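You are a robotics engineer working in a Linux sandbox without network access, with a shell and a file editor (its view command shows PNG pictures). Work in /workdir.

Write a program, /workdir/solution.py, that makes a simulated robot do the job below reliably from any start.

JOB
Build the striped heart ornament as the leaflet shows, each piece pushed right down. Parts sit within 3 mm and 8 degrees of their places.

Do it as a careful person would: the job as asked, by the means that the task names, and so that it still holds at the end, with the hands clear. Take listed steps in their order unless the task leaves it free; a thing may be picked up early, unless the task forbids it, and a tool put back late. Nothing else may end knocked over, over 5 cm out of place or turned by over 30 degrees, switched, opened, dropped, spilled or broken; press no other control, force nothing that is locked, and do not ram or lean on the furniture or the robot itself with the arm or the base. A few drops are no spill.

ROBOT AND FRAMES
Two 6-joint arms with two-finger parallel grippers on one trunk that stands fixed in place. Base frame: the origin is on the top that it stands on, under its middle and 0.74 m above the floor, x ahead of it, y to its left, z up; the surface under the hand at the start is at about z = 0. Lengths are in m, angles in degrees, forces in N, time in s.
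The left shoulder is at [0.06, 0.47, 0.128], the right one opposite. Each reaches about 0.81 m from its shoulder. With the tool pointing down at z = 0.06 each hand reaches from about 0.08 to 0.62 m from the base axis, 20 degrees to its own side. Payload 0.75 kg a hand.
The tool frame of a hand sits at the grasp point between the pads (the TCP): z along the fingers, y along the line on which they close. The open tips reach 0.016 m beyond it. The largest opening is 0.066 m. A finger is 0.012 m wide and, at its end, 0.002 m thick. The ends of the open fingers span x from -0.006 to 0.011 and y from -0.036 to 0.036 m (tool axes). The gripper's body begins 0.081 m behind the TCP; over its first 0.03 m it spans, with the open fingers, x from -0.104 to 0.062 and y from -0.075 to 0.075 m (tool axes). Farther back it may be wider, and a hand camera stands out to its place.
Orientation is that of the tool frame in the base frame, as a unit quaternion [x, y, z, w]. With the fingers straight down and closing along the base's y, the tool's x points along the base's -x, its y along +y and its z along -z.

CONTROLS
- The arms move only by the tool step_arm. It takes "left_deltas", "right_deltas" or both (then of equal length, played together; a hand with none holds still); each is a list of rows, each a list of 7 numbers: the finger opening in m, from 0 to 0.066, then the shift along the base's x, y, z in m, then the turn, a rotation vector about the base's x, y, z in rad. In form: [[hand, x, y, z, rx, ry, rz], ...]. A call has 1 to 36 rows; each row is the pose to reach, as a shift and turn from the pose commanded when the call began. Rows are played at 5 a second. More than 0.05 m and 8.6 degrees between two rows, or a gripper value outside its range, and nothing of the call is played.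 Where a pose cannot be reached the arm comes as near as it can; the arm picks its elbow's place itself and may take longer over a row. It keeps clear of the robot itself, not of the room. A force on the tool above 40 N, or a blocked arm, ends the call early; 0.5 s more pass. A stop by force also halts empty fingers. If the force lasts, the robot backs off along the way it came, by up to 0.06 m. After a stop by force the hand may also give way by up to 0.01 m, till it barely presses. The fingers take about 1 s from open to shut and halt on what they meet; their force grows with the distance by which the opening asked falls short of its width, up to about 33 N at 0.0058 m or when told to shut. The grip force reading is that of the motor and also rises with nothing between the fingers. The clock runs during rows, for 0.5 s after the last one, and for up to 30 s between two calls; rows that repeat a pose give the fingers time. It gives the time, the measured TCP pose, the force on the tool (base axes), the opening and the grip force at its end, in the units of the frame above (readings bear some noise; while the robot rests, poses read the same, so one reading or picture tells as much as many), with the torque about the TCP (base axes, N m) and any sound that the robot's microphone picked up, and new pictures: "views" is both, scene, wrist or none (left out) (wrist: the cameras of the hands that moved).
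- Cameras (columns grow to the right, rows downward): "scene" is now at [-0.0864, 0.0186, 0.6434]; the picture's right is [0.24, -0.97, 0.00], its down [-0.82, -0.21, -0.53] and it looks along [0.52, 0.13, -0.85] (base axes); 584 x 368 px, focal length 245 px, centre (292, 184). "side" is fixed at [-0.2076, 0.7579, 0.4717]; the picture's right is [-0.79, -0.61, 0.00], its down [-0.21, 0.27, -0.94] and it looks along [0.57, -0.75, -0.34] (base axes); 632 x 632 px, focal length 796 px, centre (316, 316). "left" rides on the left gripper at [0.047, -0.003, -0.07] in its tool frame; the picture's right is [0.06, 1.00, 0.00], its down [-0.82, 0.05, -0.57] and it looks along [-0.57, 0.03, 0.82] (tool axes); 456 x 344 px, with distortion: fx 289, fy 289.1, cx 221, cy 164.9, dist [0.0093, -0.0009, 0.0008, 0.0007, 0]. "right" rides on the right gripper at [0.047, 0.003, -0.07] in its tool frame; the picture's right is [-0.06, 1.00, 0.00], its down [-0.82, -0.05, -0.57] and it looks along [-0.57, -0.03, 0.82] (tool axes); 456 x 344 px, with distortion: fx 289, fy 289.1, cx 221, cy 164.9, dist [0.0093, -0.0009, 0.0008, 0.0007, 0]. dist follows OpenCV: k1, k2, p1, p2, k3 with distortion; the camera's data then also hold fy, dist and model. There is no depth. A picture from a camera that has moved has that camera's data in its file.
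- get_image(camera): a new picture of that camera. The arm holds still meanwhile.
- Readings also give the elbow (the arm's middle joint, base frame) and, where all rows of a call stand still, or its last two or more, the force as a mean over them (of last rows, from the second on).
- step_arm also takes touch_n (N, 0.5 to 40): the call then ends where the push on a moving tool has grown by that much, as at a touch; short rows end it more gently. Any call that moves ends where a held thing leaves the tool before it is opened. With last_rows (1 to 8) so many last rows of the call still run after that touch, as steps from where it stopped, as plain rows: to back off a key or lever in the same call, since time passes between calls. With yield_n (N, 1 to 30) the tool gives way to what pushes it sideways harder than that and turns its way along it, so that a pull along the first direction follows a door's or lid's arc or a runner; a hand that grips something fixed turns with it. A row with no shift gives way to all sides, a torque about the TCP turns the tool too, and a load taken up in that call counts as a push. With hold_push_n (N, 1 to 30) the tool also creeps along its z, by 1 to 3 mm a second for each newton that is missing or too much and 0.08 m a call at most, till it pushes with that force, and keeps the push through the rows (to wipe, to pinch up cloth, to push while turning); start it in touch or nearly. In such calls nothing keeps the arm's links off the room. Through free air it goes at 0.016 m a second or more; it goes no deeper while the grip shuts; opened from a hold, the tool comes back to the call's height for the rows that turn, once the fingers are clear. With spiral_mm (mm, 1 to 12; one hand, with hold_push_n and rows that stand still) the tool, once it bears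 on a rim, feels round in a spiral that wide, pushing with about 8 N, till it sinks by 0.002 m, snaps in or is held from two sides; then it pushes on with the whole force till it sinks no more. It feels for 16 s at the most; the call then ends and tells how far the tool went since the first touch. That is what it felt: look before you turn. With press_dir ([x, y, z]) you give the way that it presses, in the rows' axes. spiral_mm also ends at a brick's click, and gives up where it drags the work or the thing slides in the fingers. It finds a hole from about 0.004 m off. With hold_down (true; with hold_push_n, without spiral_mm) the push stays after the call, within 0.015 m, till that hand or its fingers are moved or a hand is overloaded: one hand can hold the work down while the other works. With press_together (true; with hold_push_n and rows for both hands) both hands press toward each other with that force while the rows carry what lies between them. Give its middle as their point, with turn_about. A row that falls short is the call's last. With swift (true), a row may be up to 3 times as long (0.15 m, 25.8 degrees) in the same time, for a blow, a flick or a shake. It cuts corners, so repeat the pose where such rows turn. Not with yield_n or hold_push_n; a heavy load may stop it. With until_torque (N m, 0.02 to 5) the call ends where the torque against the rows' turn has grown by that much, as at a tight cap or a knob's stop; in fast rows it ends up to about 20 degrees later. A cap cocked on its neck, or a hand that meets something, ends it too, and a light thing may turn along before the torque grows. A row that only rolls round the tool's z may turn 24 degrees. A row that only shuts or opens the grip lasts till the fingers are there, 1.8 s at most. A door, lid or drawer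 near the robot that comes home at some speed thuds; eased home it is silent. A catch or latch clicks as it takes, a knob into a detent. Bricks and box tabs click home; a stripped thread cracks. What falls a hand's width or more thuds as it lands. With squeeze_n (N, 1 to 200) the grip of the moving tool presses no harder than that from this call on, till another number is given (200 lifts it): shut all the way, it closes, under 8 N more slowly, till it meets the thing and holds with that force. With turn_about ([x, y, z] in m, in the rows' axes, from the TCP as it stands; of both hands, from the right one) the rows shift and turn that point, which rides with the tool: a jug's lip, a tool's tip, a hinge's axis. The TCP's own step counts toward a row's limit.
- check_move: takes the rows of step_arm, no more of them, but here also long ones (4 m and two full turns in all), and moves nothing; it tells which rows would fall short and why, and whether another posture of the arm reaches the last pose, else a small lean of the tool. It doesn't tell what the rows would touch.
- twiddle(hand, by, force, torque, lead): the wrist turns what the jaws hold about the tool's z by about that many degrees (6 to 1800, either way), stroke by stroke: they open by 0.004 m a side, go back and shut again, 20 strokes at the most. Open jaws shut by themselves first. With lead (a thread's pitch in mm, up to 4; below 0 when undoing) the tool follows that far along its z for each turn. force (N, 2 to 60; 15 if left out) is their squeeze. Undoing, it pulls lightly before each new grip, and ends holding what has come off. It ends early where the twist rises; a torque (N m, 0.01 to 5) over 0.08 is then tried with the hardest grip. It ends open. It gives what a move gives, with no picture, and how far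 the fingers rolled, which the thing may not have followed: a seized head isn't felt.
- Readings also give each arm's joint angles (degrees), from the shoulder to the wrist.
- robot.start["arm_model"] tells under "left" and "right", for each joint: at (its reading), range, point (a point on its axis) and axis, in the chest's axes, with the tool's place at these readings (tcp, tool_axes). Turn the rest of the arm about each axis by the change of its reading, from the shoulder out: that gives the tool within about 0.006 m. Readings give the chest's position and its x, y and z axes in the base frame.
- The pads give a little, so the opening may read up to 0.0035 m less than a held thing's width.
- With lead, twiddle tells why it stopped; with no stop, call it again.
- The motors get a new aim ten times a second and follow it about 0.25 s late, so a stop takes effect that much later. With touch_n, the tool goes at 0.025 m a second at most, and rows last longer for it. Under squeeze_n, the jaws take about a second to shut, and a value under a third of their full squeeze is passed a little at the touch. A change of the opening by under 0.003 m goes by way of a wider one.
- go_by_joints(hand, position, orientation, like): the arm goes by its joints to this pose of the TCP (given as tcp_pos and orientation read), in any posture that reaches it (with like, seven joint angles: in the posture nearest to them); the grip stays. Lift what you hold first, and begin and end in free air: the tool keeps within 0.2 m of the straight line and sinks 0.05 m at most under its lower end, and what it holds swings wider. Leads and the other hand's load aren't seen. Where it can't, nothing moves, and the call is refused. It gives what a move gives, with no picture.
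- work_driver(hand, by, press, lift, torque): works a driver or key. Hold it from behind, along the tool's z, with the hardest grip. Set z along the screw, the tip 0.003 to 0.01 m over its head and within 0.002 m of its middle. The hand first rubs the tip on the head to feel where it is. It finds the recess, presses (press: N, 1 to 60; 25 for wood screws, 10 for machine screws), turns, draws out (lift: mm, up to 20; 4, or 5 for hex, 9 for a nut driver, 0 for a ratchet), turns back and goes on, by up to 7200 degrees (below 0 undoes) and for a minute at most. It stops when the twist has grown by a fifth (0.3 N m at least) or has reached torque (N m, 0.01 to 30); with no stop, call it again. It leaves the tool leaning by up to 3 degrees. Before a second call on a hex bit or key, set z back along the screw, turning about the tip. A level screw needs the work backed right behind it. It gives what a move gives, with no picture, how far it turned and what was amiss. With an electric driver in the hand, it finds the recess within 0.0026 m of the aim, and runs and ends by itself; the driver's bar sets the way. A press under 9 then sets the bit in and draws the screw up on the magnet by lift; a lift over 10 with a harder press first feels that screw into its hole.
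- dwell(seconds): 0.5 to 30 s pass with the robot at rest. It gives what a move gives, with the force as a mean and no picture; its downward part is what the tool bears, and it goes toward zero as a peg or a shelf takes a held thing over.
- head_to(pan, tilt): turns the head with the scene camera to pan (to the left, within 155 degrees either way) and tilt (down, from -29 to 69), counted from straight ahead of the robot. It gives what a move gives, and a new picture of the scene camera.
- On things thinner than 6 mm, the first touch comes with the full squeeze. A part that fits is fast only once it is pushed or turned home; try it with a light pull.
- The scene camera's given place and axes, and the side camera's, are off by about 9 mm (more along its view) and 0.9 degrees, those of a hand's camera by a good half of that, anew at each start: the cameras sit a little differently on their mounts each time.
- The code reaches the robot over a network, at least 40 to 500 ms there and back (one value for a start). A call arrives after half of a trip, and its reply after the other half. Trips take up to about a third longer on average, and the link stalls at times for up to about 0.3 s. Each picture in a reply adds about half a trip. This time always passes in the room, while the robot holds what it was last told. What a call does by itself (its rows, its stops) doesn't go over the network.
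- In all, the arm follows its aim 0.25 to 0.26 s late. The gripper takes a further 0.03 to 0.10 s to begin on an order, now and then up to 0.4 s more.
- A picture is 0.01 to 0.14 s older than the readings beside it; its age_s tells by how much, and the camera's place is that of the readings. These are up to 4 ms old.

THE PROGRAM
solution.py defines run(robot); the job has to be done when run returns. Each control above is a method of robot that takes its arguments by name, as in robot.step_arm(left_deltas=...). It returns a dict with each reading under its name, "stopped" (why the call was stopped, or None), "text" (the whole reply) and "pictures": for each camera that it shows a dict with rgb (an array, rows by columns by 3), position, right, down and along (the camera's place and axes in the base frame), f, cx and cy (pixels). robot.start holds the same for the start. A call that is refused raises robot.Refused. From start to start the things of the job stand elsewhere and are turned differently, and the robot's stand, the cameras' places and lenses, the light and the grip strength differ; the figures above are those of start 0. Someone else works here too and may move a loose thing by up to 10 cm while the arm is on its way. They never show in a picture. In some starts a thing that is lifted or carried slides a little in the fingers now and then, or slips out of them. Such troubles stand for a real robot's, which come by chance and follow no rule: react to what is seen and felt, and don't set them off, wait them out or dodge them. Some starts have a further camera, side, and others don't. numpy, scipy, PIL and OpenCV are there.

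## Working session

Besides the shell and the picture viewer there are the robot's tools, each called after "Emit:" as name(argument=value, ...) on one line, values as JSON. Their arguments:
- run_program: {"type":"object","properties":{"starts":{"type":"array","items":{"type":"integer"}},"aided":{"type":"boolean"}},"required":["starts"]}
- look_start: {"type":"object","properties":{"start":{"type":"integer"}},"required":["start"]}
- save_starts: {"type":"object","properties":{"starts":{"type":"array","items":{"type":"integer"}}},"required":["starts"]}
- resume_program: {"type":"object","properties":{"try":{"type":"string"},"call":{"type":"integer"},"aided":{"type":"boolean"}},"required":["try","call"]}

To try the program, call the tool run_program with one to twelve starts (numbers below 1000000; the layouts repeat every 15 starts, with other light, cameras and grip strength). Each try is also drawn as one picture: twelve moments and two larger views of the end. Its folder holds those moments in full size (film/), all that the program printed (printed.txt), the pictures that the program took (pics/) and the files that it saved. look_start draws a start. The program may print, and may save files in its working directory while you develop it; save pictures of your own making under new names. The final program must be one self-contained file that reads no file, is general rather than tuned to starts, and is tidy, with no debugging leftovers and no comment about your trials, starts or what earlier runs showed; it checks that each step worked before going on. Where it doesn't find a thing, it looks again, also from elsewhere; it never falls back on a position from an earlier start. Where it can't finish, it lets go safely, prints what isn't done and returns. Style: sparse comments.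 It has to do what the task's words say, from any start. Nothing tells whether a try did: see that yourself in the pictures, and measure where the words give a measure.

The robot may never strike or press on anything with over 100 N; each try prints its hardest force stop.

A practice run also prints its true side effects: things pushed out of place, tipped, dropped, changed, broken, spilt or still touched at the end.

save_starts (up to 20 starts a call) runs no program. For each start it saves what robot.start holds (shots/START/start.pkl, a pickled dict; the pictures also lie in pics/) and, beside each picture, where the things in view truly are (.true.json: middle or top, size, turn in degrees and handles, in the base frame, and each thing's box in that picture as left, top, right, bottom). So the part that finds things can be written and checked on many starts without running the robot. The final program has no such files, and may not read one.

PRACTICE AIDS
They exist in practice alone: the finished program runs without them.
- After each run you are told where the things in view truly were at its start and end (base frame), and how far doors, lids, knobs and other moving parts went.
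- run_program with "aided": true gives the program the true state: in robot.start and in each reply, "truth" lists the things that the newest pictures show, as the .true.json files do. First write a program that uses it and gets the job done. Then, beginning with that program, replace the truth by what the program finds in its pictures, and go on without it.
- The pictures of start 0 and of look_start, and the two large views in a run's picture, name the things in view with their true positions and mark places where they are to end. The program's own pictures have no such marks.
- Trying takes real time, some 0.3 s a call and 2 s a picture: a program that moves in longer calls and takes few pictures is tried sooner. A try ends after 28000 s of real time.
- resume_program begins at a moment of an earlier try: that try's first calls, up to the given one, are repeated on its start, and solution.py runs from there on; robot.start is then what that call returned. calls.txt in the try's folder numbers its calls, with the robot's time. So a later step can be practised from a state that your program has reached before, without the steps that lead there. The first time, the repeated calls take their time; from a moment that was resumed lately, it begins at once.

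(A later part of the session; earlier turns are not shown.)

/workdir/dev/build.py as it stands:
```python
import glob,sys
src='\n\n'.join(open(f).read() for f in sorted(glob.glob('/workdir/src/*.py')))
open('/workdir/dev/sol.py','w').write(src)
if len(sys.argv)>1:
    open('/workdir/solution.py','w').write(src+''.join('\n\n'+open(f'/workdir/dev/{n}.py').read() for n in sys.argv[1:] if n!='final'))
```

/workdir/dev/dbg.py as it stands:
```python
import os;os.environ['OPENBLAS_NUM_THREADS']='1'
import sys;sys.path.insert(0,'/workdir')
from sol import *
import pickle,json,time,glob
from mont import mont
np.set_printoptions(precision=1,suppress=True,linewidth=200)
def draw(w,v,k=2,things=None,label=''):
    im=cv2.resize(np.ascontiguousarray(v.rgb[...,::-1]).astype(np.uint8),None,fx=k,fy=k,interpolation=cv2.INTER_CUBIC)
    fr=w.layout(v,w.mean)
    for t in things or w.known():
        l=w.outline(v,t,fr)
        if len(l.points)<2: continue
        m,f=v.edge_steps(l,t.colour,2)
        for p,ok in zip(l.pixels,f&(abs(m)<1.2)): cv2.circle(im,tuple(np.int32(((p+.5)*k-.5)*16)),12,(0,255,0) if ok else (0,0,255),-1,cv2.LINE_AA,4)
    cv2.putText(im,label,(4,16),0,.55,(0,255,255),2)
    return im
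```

```bash
cd /workdir; cat src/i_job.py
```

```text
# ---------------------------------------------------------------- building

GRIPPED = spread(2, 0.4, 2, 0.6, 3, 0.6)
CREEP = spread(0.3, 0.05, 0.3, 0.1, 0.4, 0.1)
UNCHECKED = spread(0.7, 0.7, 1, 0.7, 0.7, 2)
AIMS = np.array([[0, 0, 0], [0, 0, 0], [1.3, 0, 0], [-1.3, 0, 0], [0, 1.3, 0], [0, -1.3, 0]]) * MM
EASING = np.array([[0.4], [0.8], [1], [1]])
WIGGLE = np.r_[oval(1, 1, -1, 8), oval(1, -1, -1, 8), oval(0, 0, -1, 3)]
TOLERANCE = 2 * MM


class Builder(Scout):
    def planner(self, piece):
        return Planner(self.world, piece, self.base, self.board)

    def sight(self, piece, views):
        """Follows a piece that is about to be gripped, or was just let go."""
        sighting, expected = self.world.see(views)[piece], piece.pose
        if sighting.count > 20 and quality(sighting) < LIKELY:
            if quality(self.world.choose(views, piece, [expected], LOOSE)) < LIKELY + 0.1:
                piece.pose = expected
                if not piece.hand:
                    self.world.lose(piece)
                    raise Setback(f"the {piece.name} is not where it was")

    def grasp(self, piece, hand, twin, grip, opening, way):
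        """Comes in by the shifts of the way, from the last to the first, and shuts the fingers on the piece."""
        arms, world, (near, far) = self.arms, self.world, way

        def target(step):
            return shift(*step) @ world.pose(piece) @ twin @ grip.pose

        world.loosen(piece, 0.2 * LOOSE)
        planned = target(far)
        views = arms.travel(hand, planned, opening=opening)
        for step in ((near + far) / 2, near, near / 3, 0 * near, 0 * near, 0 * near):
            self.sight(piece, views)
            if distance(planned, target(far)) > 0.012 or angle_between(planned, target(far)) > 12:
                raise Setback(f"the {piece.name} has shifted")
            views = arms.straight(hand, target(step), step=0.01 if step.any() else 0.004)
            if distance(world.tool(hand), target(0 * near)) < 2 * MM:
                break
        grasp = inv(world.pose(piece) @ twin) @ world.tool(hand)
        arms.grip(hand, 0)
        if not -6 * MM < world.readings[hand].opening - grip.width < 3 * MM:
            arms.grip(hand, opening)
            if not piece.hand:
                world.lose(piece)
            arms.straight(hand, *[shift(*step) @ world.tool(hand) for step in way], views="none")
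            raise Setback(f"the fingers missed the {piece.name}")
        # the fingers centre and square the piece
        slide = twist_of(inv(grip.pose @ PAD) @ grasp @ PAD) * [1, 0, 1, 0, 1, 0]
        piece.gripped, piece.width = PAD @ inv(grip.pose @ PAD @ nudge(slide)), grip.width
        self.hold(piece, hand, piece.gripped, GRIPPED)

    def give(self, piece, deviations):
        """How a held piece may move, and about what. The camera looks along the dowel and cannot judge that way."""
        pad = inv(piece.pose) @ PAD
        return (deviations * [1, 1, 0.1, 1, 1, 1], shift(*pad[:3, 3])) if piece is self.dowel else (deviations, pad)

    def hold(self, piece, hand, pose, deviations):
        piece.pose = pose
        self.world.put(piece, pose, *self.give(piece, deviations), hand)

    def feel(self, piece, views, shaken=False):
        """Follows the piece in the hand, which may have slid."""
        world = self.world
        world.loosen(piece, *self.give(piece, 0.5 * GRIPPED if shaken else CREEP))
        sightings = world.see(views)
        self.check_base(sightings)
        if quality(sightings[piece]) < SURE + (0.2 if shaken else 0.1) and self.clearance(piece) > MM:
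            views = views if len(views) > 1 else views + self.arms.picture("scene")
            poses = [piece.gripped] + world.slides(views, piece, piece.gripped)
            world.choose(views, piece, poses, *self.give(piece, GRIPPED), favour=0.05)

    def clearance(self, piece):
        """How far the piece is above the mouth of its support."""
        seat = self.seat_under(piece, self.world.pose(piece))
        return np.inf if seat is None else self.height(piece) - (self.base.pose @ seat)[2, 3] - piece.stroke

    def pick(self, piece):
        _, plan = self.planner(piece).pick(LIFT - min(self.clearance(piece), 0))
        piece.lifts += 1
        if plan is None:
            piece.lost = piece.lifts % 4 == 1
            raise Setback(f"the {piece.name} cannot be gripped where it lies")
        self.arms.park(OTHER[plan.hand])
        self.grasp(piece, *plan)
        piece.origin = tool = self.world.tool(plan.hand)
        self.arms.rise(plan.hand, plan.way[0][2] + 0.01, "none")
        self.feel(piece, self.arms.straight(plan.hand, shift(*plan.way[1]) @ tool), shaken=True)

    def carry(self, piece, pose, head=False):
        views = self.arms.travel(piece.hand, pose @ inv(piece.pose))
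        self.feel(piece, views + (self.arms.picture("scene") if head else []), shaken=True)

    def bring(self, piece, pose):
        self.feel(piece, self.arms.straight(piece.hand, pose @ inv(piece.pose)))

    def let_go(self, piece, opening):
        hand = piece.hand
        self.world.put(piece, self.world.pose(piece), 0.4 * LOOSE)
        self.arms.grip(hand, opening)

    def set_down(self, piece, pose, opening, way):
        hand, (near, far) = piece.hand, way
        self.carry(piece, shift(*far) @ pose)
        for step in (near, near / 3):
            self.bring(piece, shift(*step) @ pose)
        self.press(piece, pose[2, 3] - 0.012, 3 * MM)
        self.let_go(piece, opening)
        self.sight(piece, self.arms.straight(hand, *[shift(*step) @ self.world.tool(hand) for step in way]))

    def hand_over(self, piece, meeting):
        giver, taker, width = piece.hand, OTHER[piece.hand], piece.width
        self.carry(piece, meeting.place)
        self.bring(piece, meeting.place)
        back = -(meeting.place @ meeting.twin @ meeting.grip.pose)[:3, 2]
        self.grasp(piece, taker, meeting.twin, meeting.grip, meeting.grip.width + PLAY, (0.035 * back, 0.09 * back))
        self.arms.grip(giver, width + 0.012)
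        self.arms.straight(giver, self.world.tool(giver) @ shift(z=-0.07), views="none")
        self.arms.park(giver)
        self.feel(piece, self.arms.picture(taker), shaken=True)

    def height(self, piece):
        return self.world.pose(piece)[2, 3]

    def press(self, piece, lowest, push=5 * MM):
        """Lowers the held piece till the soft arm lags by the push, eases off, and tells whether it was stopped."""
        lag = 0
        while lag < push and self.height(piece) > lowest:
            before = self.height(piece)
            self.arms.rise(piece.hand, -3 * MM)
            sunk = before - self.height(piece)
            lag = lag + 3 * MM - sunk if sunk < 2 * MM else 0
        if lag >= push:
            self.feel(piece, self.arms.rise(piece.hand, lag))
        return lag >= push

    def mouth(self, piece, seat):
        """The piece's pose as it meets its support."""
        return piece.support.pose @ shift(z=piece.stroke) @ inv(piece.support.seat) @ seat

    def enter(self, piece, seat, aim):
        """Steers the piece down onto its support and a little way on; tells whether it went on."""
        def sole():
            return apply(self.world.pose(piece), piece.sole)

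        def miss():
            return apply(self.mouth(piece, seat), piece.sole + aim) - sole()

        for height in (0.022, 0.014):
            self.bring(piece, shift(z=height) @ self.mouth(piece, seat))
        for height in (0.009, 0.006, 0.0045, 0.0035, 0.003, 0.003, 0.003):
            self.feel(piece, self.arms.steer(piece.hand, sole(), EASING * np.r_[miss()[:2], min(miss()[2] + height, 0)]))
            if angle_between(self.world.pose(piece), self.mouth(piece, seat)) > 5:
                return False
            if miss()[2] > -6 * MM and norm(miss()[:2]) < 0.6 * MM:
                break
        for radius in (2 * MM, 3.5 * MM, 0):
            if not self.press(piece, self.mouth(piece, seat)[2, 3] - 6.5 * MM):
                self.feel(piece, self.arms.picture(piece.hand))
                break
            if radius:
                self.arms.steer(piece.hand, sole(), WIGGLE * [radius, radius, 4 * MM])
        return miss()[2] > 5 * MM

    def slide_home(self, piece, seat):
        hand, home = piece.hand, self.base.pose @ seat
        while self.height(piece) - home[2, 3] > 7 * MM:
            before = self.height(piece) - home[2, 3]
            left = max(before - 0.02, 4 * MM)
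            self.arms.straight(hand, shift(z=left) @ home @ inv(piece.pose), step=0.004)
            if self.height(piece) - home[2, 3] > (before + left) / 2 + MM:
                break
        self.press(piece, home[2, 3] - 0.012)
        return self.height(piece) - home[2, 3] < np.clip(piece.stroke - 8 * MM, 4.5 * MM, 14 * MM)

    def count_in(self, piece, seat):
        piece.seat = seat
        if piece is self.dowel:
            piece.pose = self.base.pose @ seat
        self.unsettle()

    def release(self, piece, seat):
        """Lets go of a seated piece; a top piece first pulls the stack upright, as the dowel has play."""
        hand, home = piece.hand, self.base.pose @ seat
        for _ in range(5 if piece in self.pieces[-3:] else 0):
            offset = (home - self.world.pose(piece))[:3, 3] * [1, 1, 0]
            if norm(offset) < 0.7 * MM:
                break
            self.world.see(self.arms.steer(hand, self.world.pose(piece)[:3, 3], EASING * offset))
        self.let_go(piece, piece.width + PLAY)
        self.count_in(piece, seat)
        self.arms.rise(hand, piece.stroke + 0.03, "none")

    def insert(self, piece, goal):
        arms, world, hand = self.arms, self.world, piece.hand
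        held, piece.gripped = piece.pose @ inv(goal.twin), piece.gripped @ inv(goal.twin)
        self.hold(piece, hand, held, 0.5 * GRIPPED)
        above = shift(z=0.035) @ self.mouth(piece, goal.seat)
        tool = above @ inv(piece.pose)
        back, aside = -unit(tool[:3, 2] * [1, 1, 0]), tool[:3, 1] * -np.sign(tool[0, 1])
        self.carry(piece, shift(*0.035 * (back + aside)) @ above, head=True)
        for aim in AIMS:
            if angle_between(piece.pose, held) > 6 or distance(piece.pose, held) > 8 * MM:
                return
            self.bring(piece, above)
            entered = self.enter(piece, goal.seat, aim)
            self.unsettle()
            if entered and self.slide_home(piece, goal.seat):
                break
            self.withdraw(piece)
        else:
            piece.balked = True
            raise Setback(f"the {piece.name} does not go on")
        self.release(piece, goal.seat)
        views = arms.travel(hand, shift(*0.02 * back) @ shift(z=0.04 - 0.7 * piece.sole[2]) @ tool)
        if quality(world.see(views + arms.picture("scene"))[piece]) < 0.45:
            self.count_out(piece)

    def count_out(self, piece):
        piece.seat = None
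        self.world.lose(piece)
        raise Setback(f"the {piece.name} is not on its seat")

    def withdraw(self, piece):
        """Lifts a held piece straight off its support, if it is on it."""
        for _ in range(3):
            if self.clearance(piece) < 0.012:
                self.arms.rise(piece.hand, 0.04 - self.clearance(piece), "none")
        self.feel(piece, self.arms.picture(piece.hand) + self.arms.picture("scene"), shaken=True)

    def fetch(self, piece, *later):
        self.review(piece)
        seat = self.seat_under(piece, piece.pose)
        if seat is not None and distance(piece.pose, self.base.pose @ seat) < 4 * MM and any(
                angle_between(piece.pose @ twin, self.base.pose @ seat) < 16 for twin in piece.shape.twins):
            self.count_in(piece, seat)
            self.push_down(piece)
        else:
            self.pick(next(filter(self.hemmed_in, later), piece))

    def hemmed_in(self, piece):
        """Whether a piece had better be moved now, as the ornament will come to stand in the way of it."""
        if piece.accessible or piece.pose is None or piece.lifts > 1 or distance(piece.pose, self.base.pose) > 0.22:
            return False
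        planner = self.planner(piece)
        later, _ = planner.when_due.pick()
        piece.accessible = later < 14
        now, plan = (np.inf, None) if piece.accessible else planner.pick()
        return now + 4 < later and planner.spot(plan.hand, plan.grip, piece.shape.rests[:1]) is not None

    def deliver(self, piece):
        self.arms.park(OTHER[piece.hand])
        planner, grip = self.planner(piece), Grip(inv(piece.pose), piece.width)
        goal, balked, piece.balked = planner.goal(piece.hand, grip, margin=0), piece.balked, False
        if goal.cost < 16 * piece.lifts and planner.when_due is planner and not balked:
            return self.insert(piece, goal)
        spot = planner.spot(piece.hand, grip, piece.shape.rests[:1] if piece is not self.dowel else [])
        meeting = None if spot else planner.meeting(piece.hand, grip)[1]
        if meeting:
            return self.hand_over(piece, meeting)
        spot = spot or planner.spot(piece.hand, grip, piece.shape.rests[piece is self.dowel:])
        if spot:
            piece.detours += 1
            return self.set_down(piece, *spot)
        piece.lifts += 1
        raise Setback(f"no better grip on the {piece.name} is to be had")

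    def push_down(self, piece):
        """Takes hold of a piece on its seat again, to press and centre it."""
        seat, piece.seat = piece.seat, None
        _, plan = self.planner(piece).pick(LIFT + piece.stroke)
        piece.seat = seat
        if plan:
            self.arms.park(OTHER[plan.hand])
            piece.seat = None
            self.grasp(piece, *plan)
            self.feel(piece, self.arms.picture(plan.hand))
            self.press(piece, (self.base.pose @ seat)[2, 3] - 0.012)
            self.release(piece, seat)

    def inspect(self):
        """How far each piece is from its place, as both hands see it."""
        middle = apply(self.base.pose, np.array([0, 0, 0.11]))
        self.unsettle(UNCHECKED)
        views = [view for hand in HANDS for view in self.close_views(middle, 0.32, 0.55, [hand])] + self.overview()
        self.unsettle(UNCHECKED)
        sightings = self.world.see(views)
        for lobe in self.pieces[-2:]:
            if quality(sightings[lobe]) < LIKELY:
                self.count_out(lobe)
        return {piece: distance(piece.pose, self.base.pose @ piece.seat) for piece in self.pieces}

    def recover(self):
        for hand in HANDS:
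            if not self.arms.held(hand):
                if not self.arms.opening[hand]:
                    self.arms.grip(hand, max(self.world.readings[hand].opening + 0.012, 0.03))
                if self.world.tool(hand)[2, 3] < 0.1:
                    self.arms.back_out(hand)
        for piece in filter(None, map(self.arms.held, HANDS)):
            self.withdraw(piece)

    def build(self):
        """Works till the ornament is whole or patience runs out; returns what is not done."""
        setbacks, touch_ups, troubled = 0, 0, False
        while setbacks < 30 and max(piece.lifts for piece in self.pieces) < 12:
            waiting = sorted((piece for piece in self.pieces if piece.seat is None), key=lambda piece: not piece.hand)
            try:
                if troubled:
                    self.recover()
                troubled = False
                if self.board.pose is None:
                    self.survey()
                elif self.base.lost:
                    self.find_base()
                elif waiting and waiting[0].hand:
                    self.deliver(waiting[0])
                elif waiting:
                    self.fetch(*waiting)
                else:
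                    errors = self.inspect()
                    if max(errors.values()) < TOLERANCE or touch_ups == 4:
                        return [f"the {piece.name} is {error / MM:.0f} mm off"
                                for piece, error in errors.items() if error > 3 * MM]
                    touch_ups += 1
                    self.push_down(max(self.pieces[-2:], key=errors.get))
            except Setback:
                setbacks, troubled = setbacks + 1, True
        missing = [f"the {piece.name} is not in place" for piece in self.pieces if piece.seat is None]
        return missing or ["the ornament could not be checked"]

    def clear_away(self, hand):
        piece = self.arms.held(hand)
        if piece:
            self.withdraw(piece)
            rests = piece.shape.rests[piece is self.dowel:]
            spot = self.planner(piece).spot(hand, Grip(inv(piece.pose), piece.width), rests)
            if spot:
                self.set_down(piece, *spot)
            else:
                self.arms.park(hand)
                self.press(piece, 0, 3 * MM)
                self.let_go(piece, WIDE)
        self.arms.park(hand)


def run(robot):
    builder = Builder(robot)
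    for fault in builder.build():
        print("Not done:", fault)
    for hand in HANDS * 2:
        try:
            builder.clear_away(hand)
        except Setback as reason:
            print(f"The {hand} hand is not clear: {reason}")
```

```bash
cd /workdir/dev; cat state.py; cat trand.py; cat drop.py; cat res.py; cat log.py; ls ../runs | tail -30
```

```text
from replay import *
def state(run,n):
    play(run,n,lambda *a:None);return sol.DEV['b']
def desc(g):
    p=(g.pose@PAD)[:3,3]*1e3;return f"{np.degrees(np.arcsin(-g.pose[0,2])):.0f}/{p[0]:.0f}"
def save(b,name):
    w=b.world
    pickle.dump(dict(mean=w.mean,cov=w.cov,mounts=w.read_mounts,things=[(t.pose,t.hand,getattr(t,'seat',None),getattr(t,'width',None)) for t in w.things],rd={h:(r.tool,r.opening) for h,r in w.readings.items()},start={k:v for k,v in b.robot.start.items() if k!='pictures'}),open(f'/tmp/state_{name}.pkl','wb'))
def restore(name):
    d=pickle.load(open(f'/tmp/state_{name}.pkl','rb'))
    class R: start=d['start']
    sol.DEV.update(f=sys.stdout,t=time.time())
    b=sol.Builder(R);w=b.world;w.surveyed=True;w.mean,w.cov,w.read_mounts=d['mean'],d['cov'],d['mounts']
    for t,(p,h,s,wd) in zip(w.things,d['things']): t.pose,t.hand,t.seat,t.width=p,h,s,wd
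    for h,(T,o) in d['rd'].items(): w.readings[h]=Reading(h,T,o)
    return b
def get(run,n):
    if not os.path.exists(f'/tmp/state_{run}_{n}.pkl'): save(state(run,n),f'{run}_{n}')
    return restore(f'{run}_{n}')
"""randomised planner test: trand.py MODE seed...; MODE n(oise) m(oved) d(ropped)"""
from tplan import *
def displace(b,p,rng,mode):
    w=b.world;others=Obstacles([x for t in w.known() if t is not p and t is not b.board for x in t.shape.at(t.pose)])
    for _ in range(300):
        if mode=='m':
            a=rng.uniform(0,360)*DEG;T=shift(*rng.uniform(.05,.1)*np.array([np.cos(a),np.sin(a)]))@p.pose
            T[:3,:3]=turn('z',rng.uniform(-25,25))[:3,:3]@T[:3,:3];need=.012
        else:
            rest=p.shape.rests[rng.integers(p is b.dowel,len(p.shape.rests))];k=rng.uniform()
            xy=k*p.pose[:2,3]+(1-k)*b.base.pose[:2,3]+rng.normal(0,.03,2);T=shift(*xy,BOARD_TOP-p.shape.foot(rest))@turn('z',rng.uniform(0,360))@rest;need=.001
        if others.gap(p.shape.at(T))>need and (np.abs(apply(inv(b.board.pose)@T,p.shape.corners)[:,:2])<[.36,.15+.1*(mode=='d')]).all(): p.pose=T;return
def plan2(b,p,rng):
    w=b.world;o=p.name[:2]+':';k=None
    def noisy(g): return Grip(g.pose@PAD@nudge(rng.normal(0,1,6)*spread(1,0,1.5,0,1.5,0))@inv(PAD),g.width)
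    while p.lifts<7 and len(o)<200:
        pl=b.planner(p)
        if k is None:
            c,k=pl.pick();p.lifts+=1
            if k is None: return o+'NOPICK',pl.seats[0]
            h,g=k.hand,k.grip;T=p.pose@k.twin@g.pose;gap=1e3*pl.rooms[h].gap(T,k.opening,low=True);o+=f"{h[0]}{desc(g).split('/')[0]}"+(f'g{gap:.0f}' if gap<7 else '');T=shift(*k.way[1])@T;g=noisy(g)
            if not any(Room(w,h).route(PARKED[h],T,k.opening,(),x) for x in (.1,.03)): o+='NOROUTE0'
        G=pl.goal(h,g,0)
        if G.cost<16*p.lifts:
            if not any(pl.rooms[h].route(T,shift(z=p.stroke+.035)@b.base.pose@G.seat@G.twin@g.pose,g.width,p.shape.at(inv(g.pose)),x) for x in (.1,.03)): o+='NOROUTE'
            return o+(f'c{G.cost:.0f}' if G.cost>6 else ''),G.seat
        sp=pl.spot(h,g,p.shape.rests[:1] if p is not b.dowel else [])
        if sp: p.pose=sp[0]@nudge(rng.normal(0,1,6)*spread(1.5,1.5,0,0,0,1));k=None;o+='>';p.detours+=1;continue
        c,m=pl.meeting(h,g)
        if not m:
            sp=pl.spot(h,g,p.shape.rests[p is b.dowel:])
            if sp: p.pose=sp[0];k=None;o+='>SPOT2>';p.detours+=1;continue
            return o+'NOMEET',pl.seats[0]
        h,g=OTHER[h],m.grip;T=m.place@m.twin@g.pose;o+=f'>meet{c:.0f}>{desc(g)}';g=noisy(g)
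    return o+'NOEND',pl.seats[0]
def world(s,mode):
    rng=np.random.default_rng(s);b=true_world(s%15);w=b.world;P=b.pieces
    if rng.uniform()<.5: P[-1].pose,P[-2].pose=P[-2].pose,P[-1].pose
    D=nudge(rng.normal(0,1,6)*spread(5,6,0,0,0,.5))
    for t in w.things: t.pose=D@t.pose
    b.leaflet.pose=b.leaflet.pose@shift(rng.normal(-.003,.003))
    for h in HANDS: w.mean[w.slots['arm',h]][:6]=rng.normal(0,1,6)*ARM_SPREAD[:6]
    return rng,b
if __name__=='__main__':
  mode=sys.argv[1]
  for s in map(int,sys.argv[2:]):
    rng,b=world(s,mode);out=[];t0=time.time();P=b.pieces
    for i,p in enumerate(P):
        for q in P[i+1:]:
            if b.hemmed_in(q):
                pl=b.planner(q);c,k=pl.pick();q.pose=pl.spot(k.hand,k.grip,q.shape.rests[:1])[0];q.lifts+=1;q.detours+=1;out.append(f'[EARLY {q.name[:2]} {c:.0f}]')
        if mode=='d' or mode=='m' and i: displace(b,p,rng,mode)
        if mode=='d': pickle.dump([t.pose for t in b.world.things],open(f'/tmp/tr_{s}_{i}.pkl','wb'))
        tag={1:'',0:'_',-1:'^'}[round(p.pose[2,2])]
        o,seat=plan2(b,p,rng);p.seat=seat;p.pose=b.base.pose@seat;out.append(tag+o)
        if not i: p.pose=p.pose@shift(*p.sole)@nudge(rng.uniform(-1,1,6)*spread(0,0,0,1.3,1.3,0))@shift(*-p.sole)
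    print(s,*out,round(time.time()-t0),flush=True)
def _inject():
    send=Arms.send;st={}
    def send2(s,hand,poses,views='wrist'):
        b=DEV['b'];t=s.held(hand)
        if 'plan' not in st:
            rng=np.random.default_rng(int(abs(b.robot.start['left_tcp_pos'][0]*1e4)+abs(b.robot.start['right_tcp_pos'][1]*1e7)+abs(b.robot.start['left_force'][0]*10)))
            st['rng']=rng;st['plan']={b.pieces[k]:rng.integers(1,3) for k in rng.choice(9,2,replace=False)};LOG('DROPS',{short(k):v for k,v in st['plan'].items()})
        if t in st['plan'] and len(poses)>4:
            st['plan'][t]-=1
            if st['plan'][t]<0:
                del st['plan'][t];k=st['rng'].integers(1,max(2,min(len(poses),30)-8));real=DEV['r'].robot
                class P:
                    def __getattr__(q,n): return getattr(real,n)
                    def step_arm(q,**kw):
                        DEV['r'].robot=real;rows=[list(r) for r in kw[hand+'_deltas']]
                        while len(rows)<k+8: rows.append(list(rows[-1]))
                        for r in rows[k:k+3]: r[0]=t.width+.012
                        kw[hand+'_deltas']=rows;LOG('DROP',short(t),k,len(rows));return real.step_arm(**kw)
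                DEV['r'].robot=P()
        return send(s,hand,poses,views)
    Arms.send=send2
_inject()
def _restore(b,name):
    d=pickle.load(open(f'/tmp/state_{name}.pkl','rb'));w=b.world;w.surveyed=True;w.mean,w.cov,w.read_mounts=d['mean'],d['cov'],d['mounts']
    for t,(p,h,s,wd) in zip(w.things,d['things']):
        t.pose,t.hand,t.seat,t.width,t.gripped=p,h,s,wd,p
        if h: b.arms.opening[h]=0.0;t.lifts=1
    w.take(b.robot.start)
def _run(robot):
    import glob
    b=Builder(robot);here=np.r_[robot.start['left_tcp_pos'],robot.start['right_tcp_pos']]
    def off(f):
        d=pickle.load(open(f,'rb'))['rd'];return norm(here-np.r_[d['left'][0][:3,3],d['right'][0][:3,3]])
    f=min(glob.glob('/tmp/state_*.pkl'),key=off);LOG('state',f,off(f));_restore(b,f[11:-4])
    exec(open('/workdir/dev/scen.py').read(),{**globals(),'b':b,'name':f[11:-4]})
import os, pickle, time, traceback, functools
np.set_printoptions(precision=1,suppress=True,linewidth=250)
class Rec:
    def __init__(s,robot): s.robot=robot;s.start=robot.start;s.Refused=robot.Refused;s.n=0;s.f=open('log.pkl','wb') if 'replay' not in type(robot).__dict__ and type(robot).__name__!='Fake' else None;s.note('start',{},robot.start)
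    def note(s,n,kw,r):
        s.last=r
        if s.f: pickle.dump((n,kw,{**r,'pictures':{c:{k:v for k,v in p.items() if k!='rgb'} for c,p in r.get('pictures',{}).items()}}),s.f);s.f.flush()
        for t in r.get('truth') or []:
            if 'oval' in t['name']: s.base=t
        x=[l[:150] for l in r.get('text','').split('\n') if l and not l.startswith(('left_','right_','chest','head','clock')) and 'joints allow' not in l and n=='step_arm']
        if x: LOG('   !',x)
    def __getattr__(s,n):
        def f(**kw):
            if time.time()-DEV['t']>4500 or DEV.get('sb',0)>9: raise RuntimeError('dev limit')
            r=getattr(s.robot,n)(**kw);s.n=s.robot.n if 'replay' in type(s.robot).__dict__ else s.n+1;s.note(n,kw,r);return r
        return f
DEV={}
def LOG(*a): print(DEV['r'].n if 'r' in DEV else 0,*a,file=DEV['f'],flush=True)
def short(t): return {'first red lobe':'r1','second red lobe':'r2'}.get(t.name,t.name[:2])
def truth_of(t):
    b=DEV['b'];r=DEV['r'];B=b.base.pose
    if t.pose is None or B is None: return ''
    G=shift(0,0,.025)@turn('z',90*np.sign(B[1,0]))@inv(B);T=G@b.world.pose(t);p=T[:3,3]
    o=f"{short(t)}{p*1e3} lean{T[:2,2]/DEG} yaw{heading(T)%180-90:.1f}"
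    k={'spool':'wooden'}.get(t.name,t.colour+' heart' if t.colour else t.name)
    c=[x for x in r.last.get('truth') or [] if k in x['name']]
    if c and 'base' in r.__dict__:
        o0=np.r_[r.base['centre'][:2],0];x=min(c,key=lambda x:norm(x['centre']-o0-p));q=x['centre']-o0-[0,0,.006*(t.colour=='pink')]
        o+=f" T{np.round(q*1e3).astype(int)} t{x['tilt']} y{x['yaw']%180-90:.0f}"
    return o
def brief(x):
    if isinstance(x,Thing): return short(x)
    if isinstance(x,(str,bool,np.bool_,Sighting)) or x is None: return str(x) if not isinstance(x,Sighting) else f'{x.count:.0f}:{100*x.share:.0f}/{100*x.worst:.0f}'
    if isinstance(x,(float,int)): return f'{x:.3f}'
    if isinstance(x,Grip): return f"{np.degrees(np.arcsin(-x.pose[0,2])):.0f}/{(x.pose@PAD)[:3,3]*1e3}"
    return ''
def trace(cls,name,after=False):
    g=getattr(cls,name)
    @functools.wraps(g)
    def f(s,*a,**k):
        if not after: LOG('==',name,*filter(None,map(brief,a)),f't={time.time()-DEV["t"]:.0f}')
        r=g(s,*a,**k)
        if after or isinstance(r,(bool,np.bool_)): LOG('  ',name,*filter(None,map(brief,a)),'->',brief(r),*[truth_of(t) for t in a if isinstance(t,Piece)])
        return r
    setattr(cls,name,f)
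for n in ('find','find_base','tour','review'): trace(Scout,n)
for n in ('grasp','insert','enter','slide_home','set_down','hand_over','let_go','push_down','release','withdraw','inspect','recover'):
    if hasattr(Builder,n): trace(Builder,n)
trace(Arms,'back_out');trace(Scout,'identify',True);trace(World,'choose',True);trace(Builder,'press',True)
def _wrap():
    see,recal,send,init=World.see,World.recalibrate,Arms.send,Scout.__init__
    def see2(s,views,things=None,**k):
        r=see(s,views,things,**k)
        if not k:
            cur=[t for t in s.known() if t.hand] or [p for p in DEV['b'].pieces if p.seat is not None][-1:]+[p for p in DEV['b'].pieces if p.seat is None][:1]
            LOG('  see',''.join(v.camera[0] for v in views),' '.join(short(t)+brief(x) for t,x in r.items() if x.count>10 and (t in cur or x.share<.7)),'|',*[truth_of(t) for t in cur])
        if 'hook' in DEV: DEV['hook'](s,views,r,k)
        return r
    def recal2(s,*a):
        r=recal(s,*a);LOG('recal',' '.join(short(t)+brief(x) for t,x in r.items()));return r
    def send2(s,hand,*a,**k):
        try: return send(s,hand,*a,**k)
        finally:
            t=s.held(hand)
            if t: LOG('    mv',truth_of(t),'F',np.array(DEV['r'].last[hand+'_force']).round(),'w',DEV['r'].last[hand+'_width'])
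    def init2(s,robot): DEV['b']=s;init(s,robot)
    World.see,World.recalibrate,Arms.send,Scout.__init__=see2,recal2,send2,init2
    Setback.__init__=lambda s,m:(LOG('SETBACK',m),DEV.update(sb=DEV.get('sb',0)+1),Exception.__init__(s,m))[1]
_wrap();_run=run
def run(robot):
    DEV.update(f=open('log.txt','w'),t=time.time());DEV['r']=Rec(robot)
    try: _run(DEV['r'])
    except Exception: LOG('CRASH',traceback.format_exc());print('CRASH')
    LOG('END',f't={time.time()-DEV["t"]:.0f} cpu={time.process_time():.0f}',*['\n   '+truth_of(p) for p in DEV['b'].pieces])
015_start10
015_start12
015_start20
016_start31
016_start40
016_start43
016_start45
016_start48
016_start53
017_start31
017_start43
017_start53
017_start62
017_start64
017_start66
017_start69
017_start71
018_start43
019_start43
020_start71
021_start43
022_start71
023_start74
023_start77
023_start79
023_start80
023_start81
023_start82
023_start84
023_start86
```

```bash
cd /workdir; sed -n 50,85p src/d_world.py; cut -c1-220 runs/023_start82/printed.txt | awk 'NR<=10' ; wc runs/023_start82/printed.txt
```

```text
        """Takes in the readings of a reply and returns its views."""
        pictures = {name: p for name, p in reply.get("pictures", {}).items() if ("mount", name) in self.slots}
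        for hand in HANDS:
            before = self.readings[hand]
            tool = read_tool(reply, hand) if hand + "_tcp_pos" in reply else before.tool
            if hand in pictures:
                # a camera's place is read more finely than the tool's
                camera = read_camera(pictures[hand])
                tool = camera @ inv(self.read_mounts.setdefault(hand, inv(tool) @ camera))
            self.readings[hand] = Reading(hand, tool, reply.get(hand + "_width", before.opening), before)
        return [View(name, picture, dict(self.readings)) for name, picture in pictures.items()]

    def mount(self, hand):
        return self.read_mounts[hand] @ nudge(self.mean[self.slots["mount", hand]])

    def loosen(self, key, deviations, about=np.eye(4)):
        A = adjoint(about) * deviations
        self.cov[self.slots[key], self.slots[key]] += A @ A.T

    def put(self, thing, pose, deviations, about=np.eye(4), hand=None):
        thing.pose, thing.hand, thing.lost = pose, hand, False
        self.spreads[thing] = deviations
        self.cov[self.slots[thing], :] = self.cov[:, self.slots[thing]] = 0
        self.loosen(thing, deviations, about)

    def lose(self, thing):
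        thing.pose, thing.hand, thing.lost = self.pose(thing), None, True

    def put_on(self, thing, support, relative, deviations, about=np.eye(4)):
        """Places a thing relative to another, so that it shares that one's error."""
        self.put(thing, support.pose @ relative, deviations, about=about)
        F = np.eye(len(self.mean))
        F[self.slots[thing], self.slots[support]] = adjoint(inv(relative))
        self.cov = F @ self.cov @ F.T

    def true_tool(self, reading, x, slack=0):
CRASH
1 1 6 runs/023_start82/printed.txt
```

```bash
cd /workdir; grep -v "  !" runs/023_start82/log.txt | grep -v "  see\|    mv" | cut -c1-200 | awk '$1<70 || $1>225'; cat dev/replay.py
```

```text
0 DROPS {'r2': np.int64(1), 'do': np.int64(1)}
3 == tour t=85
21 recal ba5195:97/95 pu1046:94/92 bl1887:90/86 wh1122:95/91 te1435:96/94 pi3021:93/87 r11395:97/94 r2577:18/15
21    choose r2 -> 595:19/15 r2[  33.7 -497.1   24.3] lean[ 40.3 -39. ] yaw-48.8 T[135 -70  29] t0 y-3
21    identify r2 -> 0.172 r2[  33.7 -497.1   24.3] lean[ 40.3 -39. ] yaw-48.8 T[135 -70  29] t0 y-3
21    choose r2 -> 1673:95/93 r2[136.  -70.1  28.1] lean[-0.6  0.3] yaw-3.2 T[135 -70  29] t0 y-3
21    identify r2 -> 0.940 r2[136.  -70.1  28.1] lean[-0.6  0.3] yaw-3.2 T[135 -70  29] t0 y-3
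21    choose sp -> 2066:86/80 sp[-87.1 -95.6  25.6] lean[ 0.2 -0.3] yaw-89.2 T[-87 -95  26] t0 y-4
21    identify sp -> 0.830 sp[-87.1 -95.6  25.6] lean[ 0.2 -0.3] yaw-89.2 T[-87 -95  26] t0 y-4
21    choose do -> 1348:87/82 do[-55.2 145.5  91. ] lean[-0.1 -0.2] yaw-89.7 T[-55 145  90] t0 y0
21    identify do -> 0.844 do[-55.2 145.5  91. ] lean[-0.1 -0.2] yaw-89.7 T[-55 145  90] t0 y0
21 recal ba5196:97/95 do1123:92/91 sp2071:85/79 pu1006:96/94 bl1871:90/87 wh1123:95/90 te1388:98/97 pi3020:93/88 r11401:97/94 r21667:95/92
21 == review do t=437
23 == grasp do left 50/[-2.  0.  0.] 0.032 t=468
30 DROP do 1 10
31 SETBACK the dowel slipped out of the fingers
31 == recover t=498
32 == review do t=500
32 == back_out left t=500
33 == back_out left t=502
34 == back_out left t=503
35 == back_out left t=505
36 SETBACK the left arm finds no clear way
36 == recover t=506
36 == review do t=506
36 == back_out left t=506
37 == back_out left t=507
38 == back_out left t=508
39 == back_out left t=509
40 SETBACK the left arm finds no clear way
40 == recover t=510
40 == review do t=510
40 == back_out left t=511
41 == back_out left t=511
42 == back_out left t=513
43 == back_out left t=514
44 SETBACK the left arm finds no clear way
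44 == recover t=515
44 == review do t=515
44 == back_out left t=516
45 == back_out left t=517
46 == back_out left t=518
47 == back_out left t=519
48 SETBACK the left arm finds no clear way
48 == recover t=520
48 == review do t=520
48 == back_out left t=520
51 == find do t=529
56    choose do -> 355:99/99 do[ -5.  265.6  15.4] lean[42.7 38.1] yaw51.3 T[ -5 266  15] t90 y-71
56    identify do -> 0.994 do[ -5.  265.6  15.4] lean[42.7 38.1] yaw51.3 T[ -5 266  15] t90 y-71
56 == grasp do left 50/[3.5 0.  0. ] 0.024 t=568
64 == insert do t=596
67 == enter do t=613
233    press wh 0.120 -> True wh[  0.1   3.  132.1] lean[ 0.  -0.1] yaw0.1 T[  0   3 132] t1 y0
233    slide_home wh -> True wh[  0.1   3.  132.1] lean[ 0.  -0.1] yaw0.1 T[  0   3 132] t1 y0
233 == release wh t=1077
233 == let_go wh 0.042 t=1077
237 == review te t=1087
239 == grasp te left 30/[0.  0.  2.5] 0.042 t=1093
241    choose te -> 177:1/0 te[-180.3  169.2    7.7] lean[-1.2  7.9] yaw10.4 T[-232  209   12] t0 y9
241 SETBACK the teal slat is not where it was
241 == recover t=1099
241 == back_out left t=1099
242 == review te t=1101
244 == find te t=1106
246 == back_out left t=1115
247 SETBACK the left arm finds no clear way
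247 == recover t=1120
247 == review te t=1120
249 == find te t=1124
251 SETBACK the left arm finds no clear way
251 == recover t=1135
251 == review te t=1135
253 == find te t=1139
255 SETBACK the left arm finds no clear way
255 == recover t=1149
255 == review te t=1149
257 == find te t=1154
259 SETBACK the left arm finds no clear way
259 == recover t=1164
259 == review te t=1164
259 CRASH Traceback (most recent call last):
  File "solution.py", line 2106, in run
    try: _run(DEV['r'])
         ~~~~^^^^^^^^^^
  File "solution.py", line 2026, in run
    for fault in builder.build():
                 ~~~~~~~~~~~~~^^
  File "solution.py", line 1996, in build
    self.fetch(*waiting)
    ~~~~~~~~~~^^^^^^^^^^
  File "solution.py", line 1909, in fetch
    self.review(piece)
    ~~~~~~~~~~~^^^^^^^
  File "solution.py", line 2076, in f
    r=g(s,*a,**k)
  File "solution.py", line 1660, in review
    world, scene = self.world, self.overview()
                               ~~~~~~~~~~~~~^^
  File "solution.py", line 1440, in overview
    self.arms.park(hand)
    ~~~~~~~~~~~~~~^^^^^^
  File "solution.py", line 1191, in park
    self.travel(hand, PARKED[hand], "none")
    ~~~~~~~~~~~^^^^^^^^^^^^^^^^^^^^^^^^^^^^
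  File "solution.py", line 1187, in travel
    return self.follow(hand, poses, views)
           ~~~~~~~~~~~^^^^^^^^^^^^^^^^^^^^
  File "solution.py", line 1127, in follow
    return self.send(hand, [self.world.as_read(hand, T) for T in poses + poses[-1:]], views)
           ~~~~~~~~~^^^^^^^^^^^^^^^^^^^^^^^^^^^^^^^^^^^^^^^^^^^^^^^^^^^^^^^^^^^^^^^^^^^^^^^^
  File "solution.py", line 2130, in send2
    return send(s,hand,poses,views)
  File "solution.py", line 2096, in send2
    try: return send(s,hand,*a,**k)
                ~~~~^^^^^^^^^^^^^^^
  File "solution.py", line 1115, in send
    reply = self.robot.step_arm(**{hand + "_deltas": rows}, views="none" if poses else views)
  File "solution.py", line 2048, in f
    if time.time()-DEV['t']>4500 or DEV.get('sb',0)>9: raise RuntimeError('dev limit')
                                                       ^^^^^^^^^^^^^^^^^^^^^^^^^^^^^^^
RuntimeError: dev limit

259 END t=1164 cpu=158 
   do[ 0.2  1.3 99.6] lean[0.1 0.9] yaw-0.4 T[  0   2 100] t179 y-90 
   sp[ 0.2  0.9 58.1] lean[0.2 0.9] yaw-0.6 T[ 0  1 58] t0 y-24 
   pu[ 0.6  0.9 86.6] lean[0.2 0.8] yaw-0.8 T[ 1  1 86] t0 y0 
   bl[  0.2   1.5 109.6] lean[0.2 0.9] yaw-1.0 T[  0   2 109] t0 y0 
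   wh[  0.2   1.8 132.7] lean[-0.   0.4] yaw0.1 T[  0   2 132] t0 y0 
    
   pi[  20.2 -237.    20.5] lean[-0.1 -0. ] yaw-65.5 T[  20 -236   21] t0 y-65 
   r1[123.5 254.1  29.3] lean[-0.1 -0.1] yaw29.4 T[123 253  29] t0 y29 
   r2[135.6 -70.6  29. ] lean[-0.1 -0. ] yaw-3.0 T[135 -70  29] t0 y-3
"""python3 replay.py RUN [n1 n2 ...]: replays a run's replies through the present code; draws the fits after those calls -> v/m.png; log in dev/log.txt"""
from dbg import *
import sol
exec(open('/workdir/dev/log.py').read(),sol.__dict__)
def load(run):
    f=open(glob.glob(f'/workdir/runs/*{run}/log.pkl')[0],'rb');L=[]
    try:
        while True: L.append(pickle.load(f))
    except (EOFError,pickle.UnpicklingError): pass
    files={c:sorted(glob.glob(f'/workdir/runs/*{run}/pics/*_{c}.png'),key=lambda f:int(os.path.basename(f).split('_')[0])) for c in ('left','right','scene','side')}
    for _,_,r in L:
        for c in r['pictures']: r['pictures'][c]=Lazy(r['pictures'][c],file=files[c].pop(0))
    return L
class Lazy(dict):
    def __missing__(s,k):
        assert k=='rgb';return cv2.imread(s['file'])[...,::-1]
def pic(f): return Lazy(json.load(open(f[:-3]+'json')),file=f)
class FromPics:
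    replay=True
    class Refused(Exception): pass
    def __init__(s,run,stop):
        s.start=pickle.load(open(f"/workdir/shots/{run.split('start')[1]}/start.pkl",'rb'));s.n=0;s.stop=stop
        s.files=sorted(glob.glob(f'/workdir/runs/*{run}/pics/*.png'));s.files=[f for f in s.files if '/000_' not in f]
    def next(s,c):
        f=s.files.pop(0)
        if c not in f: raise Done(s.n)
        return {'pictures':{c:pic(f)},'stopped':None,'left_force':[0],'right_force':[0]}
    def tick(s):
        s.n+=1
        if s.n>s.stop: raise Done(s.n)
    def head_to(s,**k): s.tick();return s.next('scene')
    def get_image(s,camera): s.tick();return s.next(camera)
    def step_arm(s,views,**k):
        from scipy.spatial.transform import Rotation as Ro
        s.tick();(key,rows),=k.items();h=key.split('_')[0];row=rows[-1];T=sol.DEV['b'].world.readings[h].tool
        r=s.next(h) if views!='none' else {'stopped':None,h+'_force':[0]}
        cur=[p for p in sol.DEV['b'].pieces if p.seat is None][:1]
        r[h+'_tcp_pos']=T[:3,3]+row[1:4];r[h+'_orientation']=(Ro.from_rotvec(row[4:])*Ro.from_matrix(T[:3,:3])).as_quat();r[h+'_width']=row[0] or {'dowel':.011,'spool':.0288}.get(cur[0].name,.0213)
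        return r
class Done(BaseException): pass
class Replay:
    """lenient: keeps in step by the grips"""
    replay=True
    class Refused(Exception): pass
    def __init__(s,L,stop): s.L=L;s.start=L[0][2];s.n=0;s.stop=stop;s.prev=None;s.stall=0
    def key(s,m,kw):
        for k in kw:
            if 'deltas' in k: return k,kw[k][0][0]==0
        return m,
    def go(s,n):
        if n>=len(s.L) or n>s.stop: raise Done(n)
        s.n=n;s.stall=0;return s.L[n][2]
    def stay(s,r):
        s.stall+=1
        if s.stall>25: raise Done('stalled',s.n)
        return r
    def last_pic(s,c):
        n=s.n
        while c not in s.L[n][2]['pictures']:
            if s.L[n][0]!='get_image': return None
            n-=1
        return {'pictures':{c:s.L[n][2]['pictures'][c]},'truth':s.L[n][2].get('truth')}
    def get_image(s,camera):
        n=s.n+1
        while n<len(s.L) and s.L[n][0]=='get_image':
            if camera in s.L[n][2]['pictures']: return s.go(n)
            n+=1
        return s.stay(s.last_pic(camera) or {'pictures':{}})
    def head_to(s,**kw): return s.go(s.n+1)
    def step_arm(s,**kw):
        key=s.key('step_arm',kw);prev,s.prev=s.prev,key;want=kw['views']!='none'
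        steps=[n for n in range(s.n+1,len(s.L)) if s.L[n][0]=='step_arm']
        if not steps: raise Done(s.n)
        for n in steps[:1 if key==prev and not want else 3 if key==prev else 25]:
            if s.key(*s.L[n][:2])==key and (s.L[n][2]['pictures'] or not want): return s.go(n)
        n=s.n
        while s.L[n][0]!='step_arm': n-=1
        if want and not s.L[n][2]['pictures']: raise Done('no picture',s.n)
        return s.stay(s.L[n][2])
def cached(run):
    path=f'/tmp/search_{run}.pkl';C=pickle.load(open(path,'rb')) if os.path.exists(path) and not os.environ.get('FRESH') else {};g=World.search
    def f(s,views,thing,st,area=BENCH,gr=False):
        key=(sol.DEV['r'].n,thing.name,len(st),st[0].round(2).tobytes(),(area*50).round().tobytes())
        if key not in C: C[key]=g(s,views,thing,st,area,gr);pickle.dump(C,open(path,'wb'))
        return C[key]
    World.search=f
def play(run,stop,hook):
    cached(run);sol.DEV['hook']=hook
    try: sol.run(Replay(load(run),stop) if glob.glob(f'/workdir/runs/*{run}/log.pkl') else FromPics(run,stop))
    except Done as e: print('replay ended at',e)
if __name__=='__main__':
    N=list(map(int,sys.argv[2:]));ims=[];k=float(os.environ.get('K',1.3))
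    def hook(w,views,r,opt):
        n=sol.DEV['r'].n
        if n in N and (not opt or os.environ.get('ALL')):
            for v in views[:2]:
                if v.camera!='scene': ims.append(draw(w,v,k,label=str(n)))
                else: ims.append(draw(w,v,2*k)[int(2*k*60):int(2*k*232),int(2*k*170):int(2*k*398)])
    play(sys.argv[1],max(N,default=1e9),hook)
    if ims: mont(ims,'/workdir/v/m.png',int(4.1/k))
```

```bash
cd /workdir; ls runs/023_start82 runs/023_start82/film; grep "  !" runs/023_start82/log.txt | cut -c1-260 | head -20
```

```text
runs/023_start82:
calls.txt
film
film.png
log.pkl
log.txt
pics
printed.txt
solution.py

runs/023_start82/film:
00_0s.png
01_65s.png
02_121s.png
03_209s.png
04_263s.png
05_335s.png
06_463s.png
07_552s.png
08_631s.png
09_662s.png
10_675s.png
11_694s.png
33    ! ['left hand out of reach, approached as far as the arm can: row 7 (row 7: joint 5 at its end (1 is at the shoulder); short by 0.006 m and 0.0 degrees)']
34    ! ['left hand out of reach, approached as far as the arm can: row 1 (row 1: joint 5 at its end (1 is at the shoulder); short by 0.007 m and 0.0 degrees)']
35    ! ['left hand out of reach, approached as far as the arm can: row 1 (row 1: joint 5 at its end (1 is at the shoulder); short by 0.007 m and 0.0 degrees)']
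36    ! ['left hand out of reach, approached as far as the arm can: row 1 (row 1: joint 5 at its end (1 is at the shoulder); short by 0.007 m and 0.0 degrees)']
37    ! ['left hand out of reach, approached as far as the arm can: row 1 (row 1: joint 5 at its end (1 is at the shoulder); short by 0.006 m and 0.0 degrees)']
38    ! ['left hand out of reach, approached as far as the arm can: row 1 (row 1: joint 5 at its end (1 is at the shoulder); short by 0.008 m and 0.0 degrees)']
39    ! ['left hand out of reach, approached as far as the arm can: row 1 (row 1: joint 5 at its end (1 is at the shoulder); short by 0.006 m and 0.0 degrees)']
40    ! ['left hand out of reach, approached as far as the arm can: row 1 (row 1: joint 5 at its end (1 is at the shoulder); short by 0.007 m and 0.0 degrees)']
41    ! ['left hand out of reach, approached as far as the arm can: row 1 (row 1: joint 5 at its end (1 is at the shoulder); short by 0.008 m and 0.0 degrees)']
42    ! ['left hand out of reach, approached as far as the arm can: row 1 (row 1: joint 5 at its end (1 is at the shoulder); short by 0.006 m and 0.0 degrees)']
43    ! ['left hand out of reach, approached as far as the arm can: row 1 (row 1: joint 5 at its end (1 is at the shoulder); short by 0.008 m and 0.0 degrees)']
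44    ! ['left hand out of reach, approached as far as the arm can: row 1 (row 1: joint 5 at its end (1 is at the shoulder); short by 0.006 m and 0.0 degrees)']
45    ! ['left hand out of reach, approached as far as the arm can: row 1 (row 1: joint 5 at its end (1 is at the shoulder); short by 0.006 m and 0.0 degrees)']
46    ! ['left hand out of reach, approached as far as the arm can: row 1 (row 1: joint 5 at its end (1 is at the shoulder); short by 0.006 m and 0.0 degrees)']
47    ! ['left hand out of reach, approached as far as the arm can: row 1 (row 1: joint 5 at its end (1 is at the shoulder); short by 0.007 m and 0.0 degrees)']
48    ! ['left hand out of reach, approached as far as the arm can: row 1 (row 1: joint 5 at its end (1 is at the shoulder); short by 0.006 m and 0.0 degrees)']
49    ! ['left hand out of reach, approached as far as the arm can: row 1 (row 1: joint 5 at its end (1 is at the shoulder); short by 0.007 m and 0.0 degrees)']
```

```bash
cd /workdir/dev; cat mkstate.py; cat tplan.py; python3 build.py; time python3 mkstate.py 023_start82 32 36 246 251 2>&1 | tail -3
```

```text
from state import *
run=sys.argv[1];N=list(map(int,sys.argv[2:]));tk=World.take
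def take(s,r):
    n=sol.DEV['r'].n
    if n-1 in N and sol.DEV.get('saved')!=n-1: sol.DEV['saved']=n-1;save(sol.DEV['b'],f'{run}_{n-1}')
    return tk(s,r)
World.take=take
play(run,max(N)+1,lambda *a:None)
from dbg import *
def true_world(s):
    st=pickle.load(open(f'../shots/{s}/start.pkl','rb'));tr={}
    for c in ('scene','side','left','right'):
        if os.path.exists(f'/workdir/shots/{s}/pics/000_{c}.true.json'):
            for t in json.load(open(f'/workdir/shots/{s}/pics/000_{c}.true.json'))['things']: tr[(t['name'],tuple(t['centre']))]=t
    tr=[t for t in tr.values() if 'corners' not in t]
    class R: start=st
    b=Builder(R);w=b.world;w.surveyed=True
    for t in [b.base]+b.pieces:
        k={'spool':'wooden'}.get(t.name,t.colour if 'slat' in t.name else t.name.split()[-1]);x=[x for x in tr if k in x['name']][0];tr.remove(x)
        R=turn('z',x['yaw'])@turn('x',90*(x['tilt']>45))
        if 0<x['tilt']<45: R=R@turn('y',-x['tilt']*np.sign(R[0,0])) if s else R@turn('x',x['tilt']*np.sign(R[0,1]))
        w.put(t,shift(*x['centre'][:2],x['foot_top_z'][0]-t.shape.foot(R))@R,LOOSE)
    y=b.base.pose[1,3];w.put(b.board,shift(.35,y)@turn('z',90),FLAT);w.put(b.leaflet,shift(.4995,y),FLAT);w.put(b.holder,shift(.255,y+.145,.019),FLAT)
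    for h in HANDS: w.readings[h]=Reading(h,PARKED[h],WIDE)
    return b
def desc(g):
    p=(g.pose@PAD)[:3,3]*1e3;return f"{np.degrees(np.arcsin(-g.pose[0,2])):.0f}/{p[0]:.0f}"
def plan(b,p,routes=True):
    w=b.world;o=p.name[:2]+':';k=None;G=Goal(np.inf,None,None)
    for it in range(5):
        pl=b.planner(p)
        if k is None:
            c,k=pl.pick();p.lifts+=1
            if k is None: o+='NOPICK';break
            h,g=k.hand,k.grip;T=p.pose@k.twin@g.pose;o+=f"{h[0]}{desc(g)}g{1e3*pl.rooms[h].gap(T,k.opening,low=True):.0f}";T=shift(*k.way[1])@T
            if routes and Room(w,h).route(PARKED[h],T,k.opening) is None: o+='NOROUTE0'
        G=pl.goal(h,g)
        if G.cost<16*p.lifts:
            if routes and pl.rooms[h].route(T,shift(z=p.stroke+.03)@b.base.pose@G.seat@G.twin@g.pose,g.width,p.shape.at(inv(g.pose))) is None: o+='NOROUTE'
            o+=f'c{G.cost:.0f}';break
        sp=pl.spot(h,g,p.shape.rests[:1] if p is not b.dowel else [])
        if sp: p.pose=sp[0];k=None;o+='>spot>';continue
        c,m=pl.meeting(h,g)
        if not m:
            sp=pl.spot(h,g,p.shape.rests[p is b.dowel:])
            if sp: p.pose=sp[0];k=None;o+='>SPOT2>';continue
            o+='NOMEET';break
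        h,g=OTHER[h],m.grip;T=m.place@m.twin@g.pose;o+=f'>meet{c:.0f}>{desc(g)}'
    return o,G.seat if G.seat is not None else pl.seats[0]
if __name__=='__main__':
  for s in sys.argv[1:]:
    b=true_world(int(s));out=[];t0=time.time();P=b.pieces
    if int(s)>=15: P[-1].pose,P[-2].pose=P[-2].pose,P[-1].pose
    for i,p in enumerate(P):
        for q in P[i+1:]:
            if b.hemmed_in(q):
                pl=b.planner(q);c,k=pl.pick();q.pose=pl.spot(k.hand,k.grip,q.shape.rests[:1])[0];q.lifts+=1;out.append(f'[EARLY {q.name[:2]} {c:.0f}]')
        o,seat=plan(b,p);p.seat=seat;p.pose=b.base.pose@seat;out.append(o)
    print(s,*out,round(time.time()-t0),flush=True)
replay ended at 253
real	2m51.969s
user	2m50.791s
sys	0m0.551s
```

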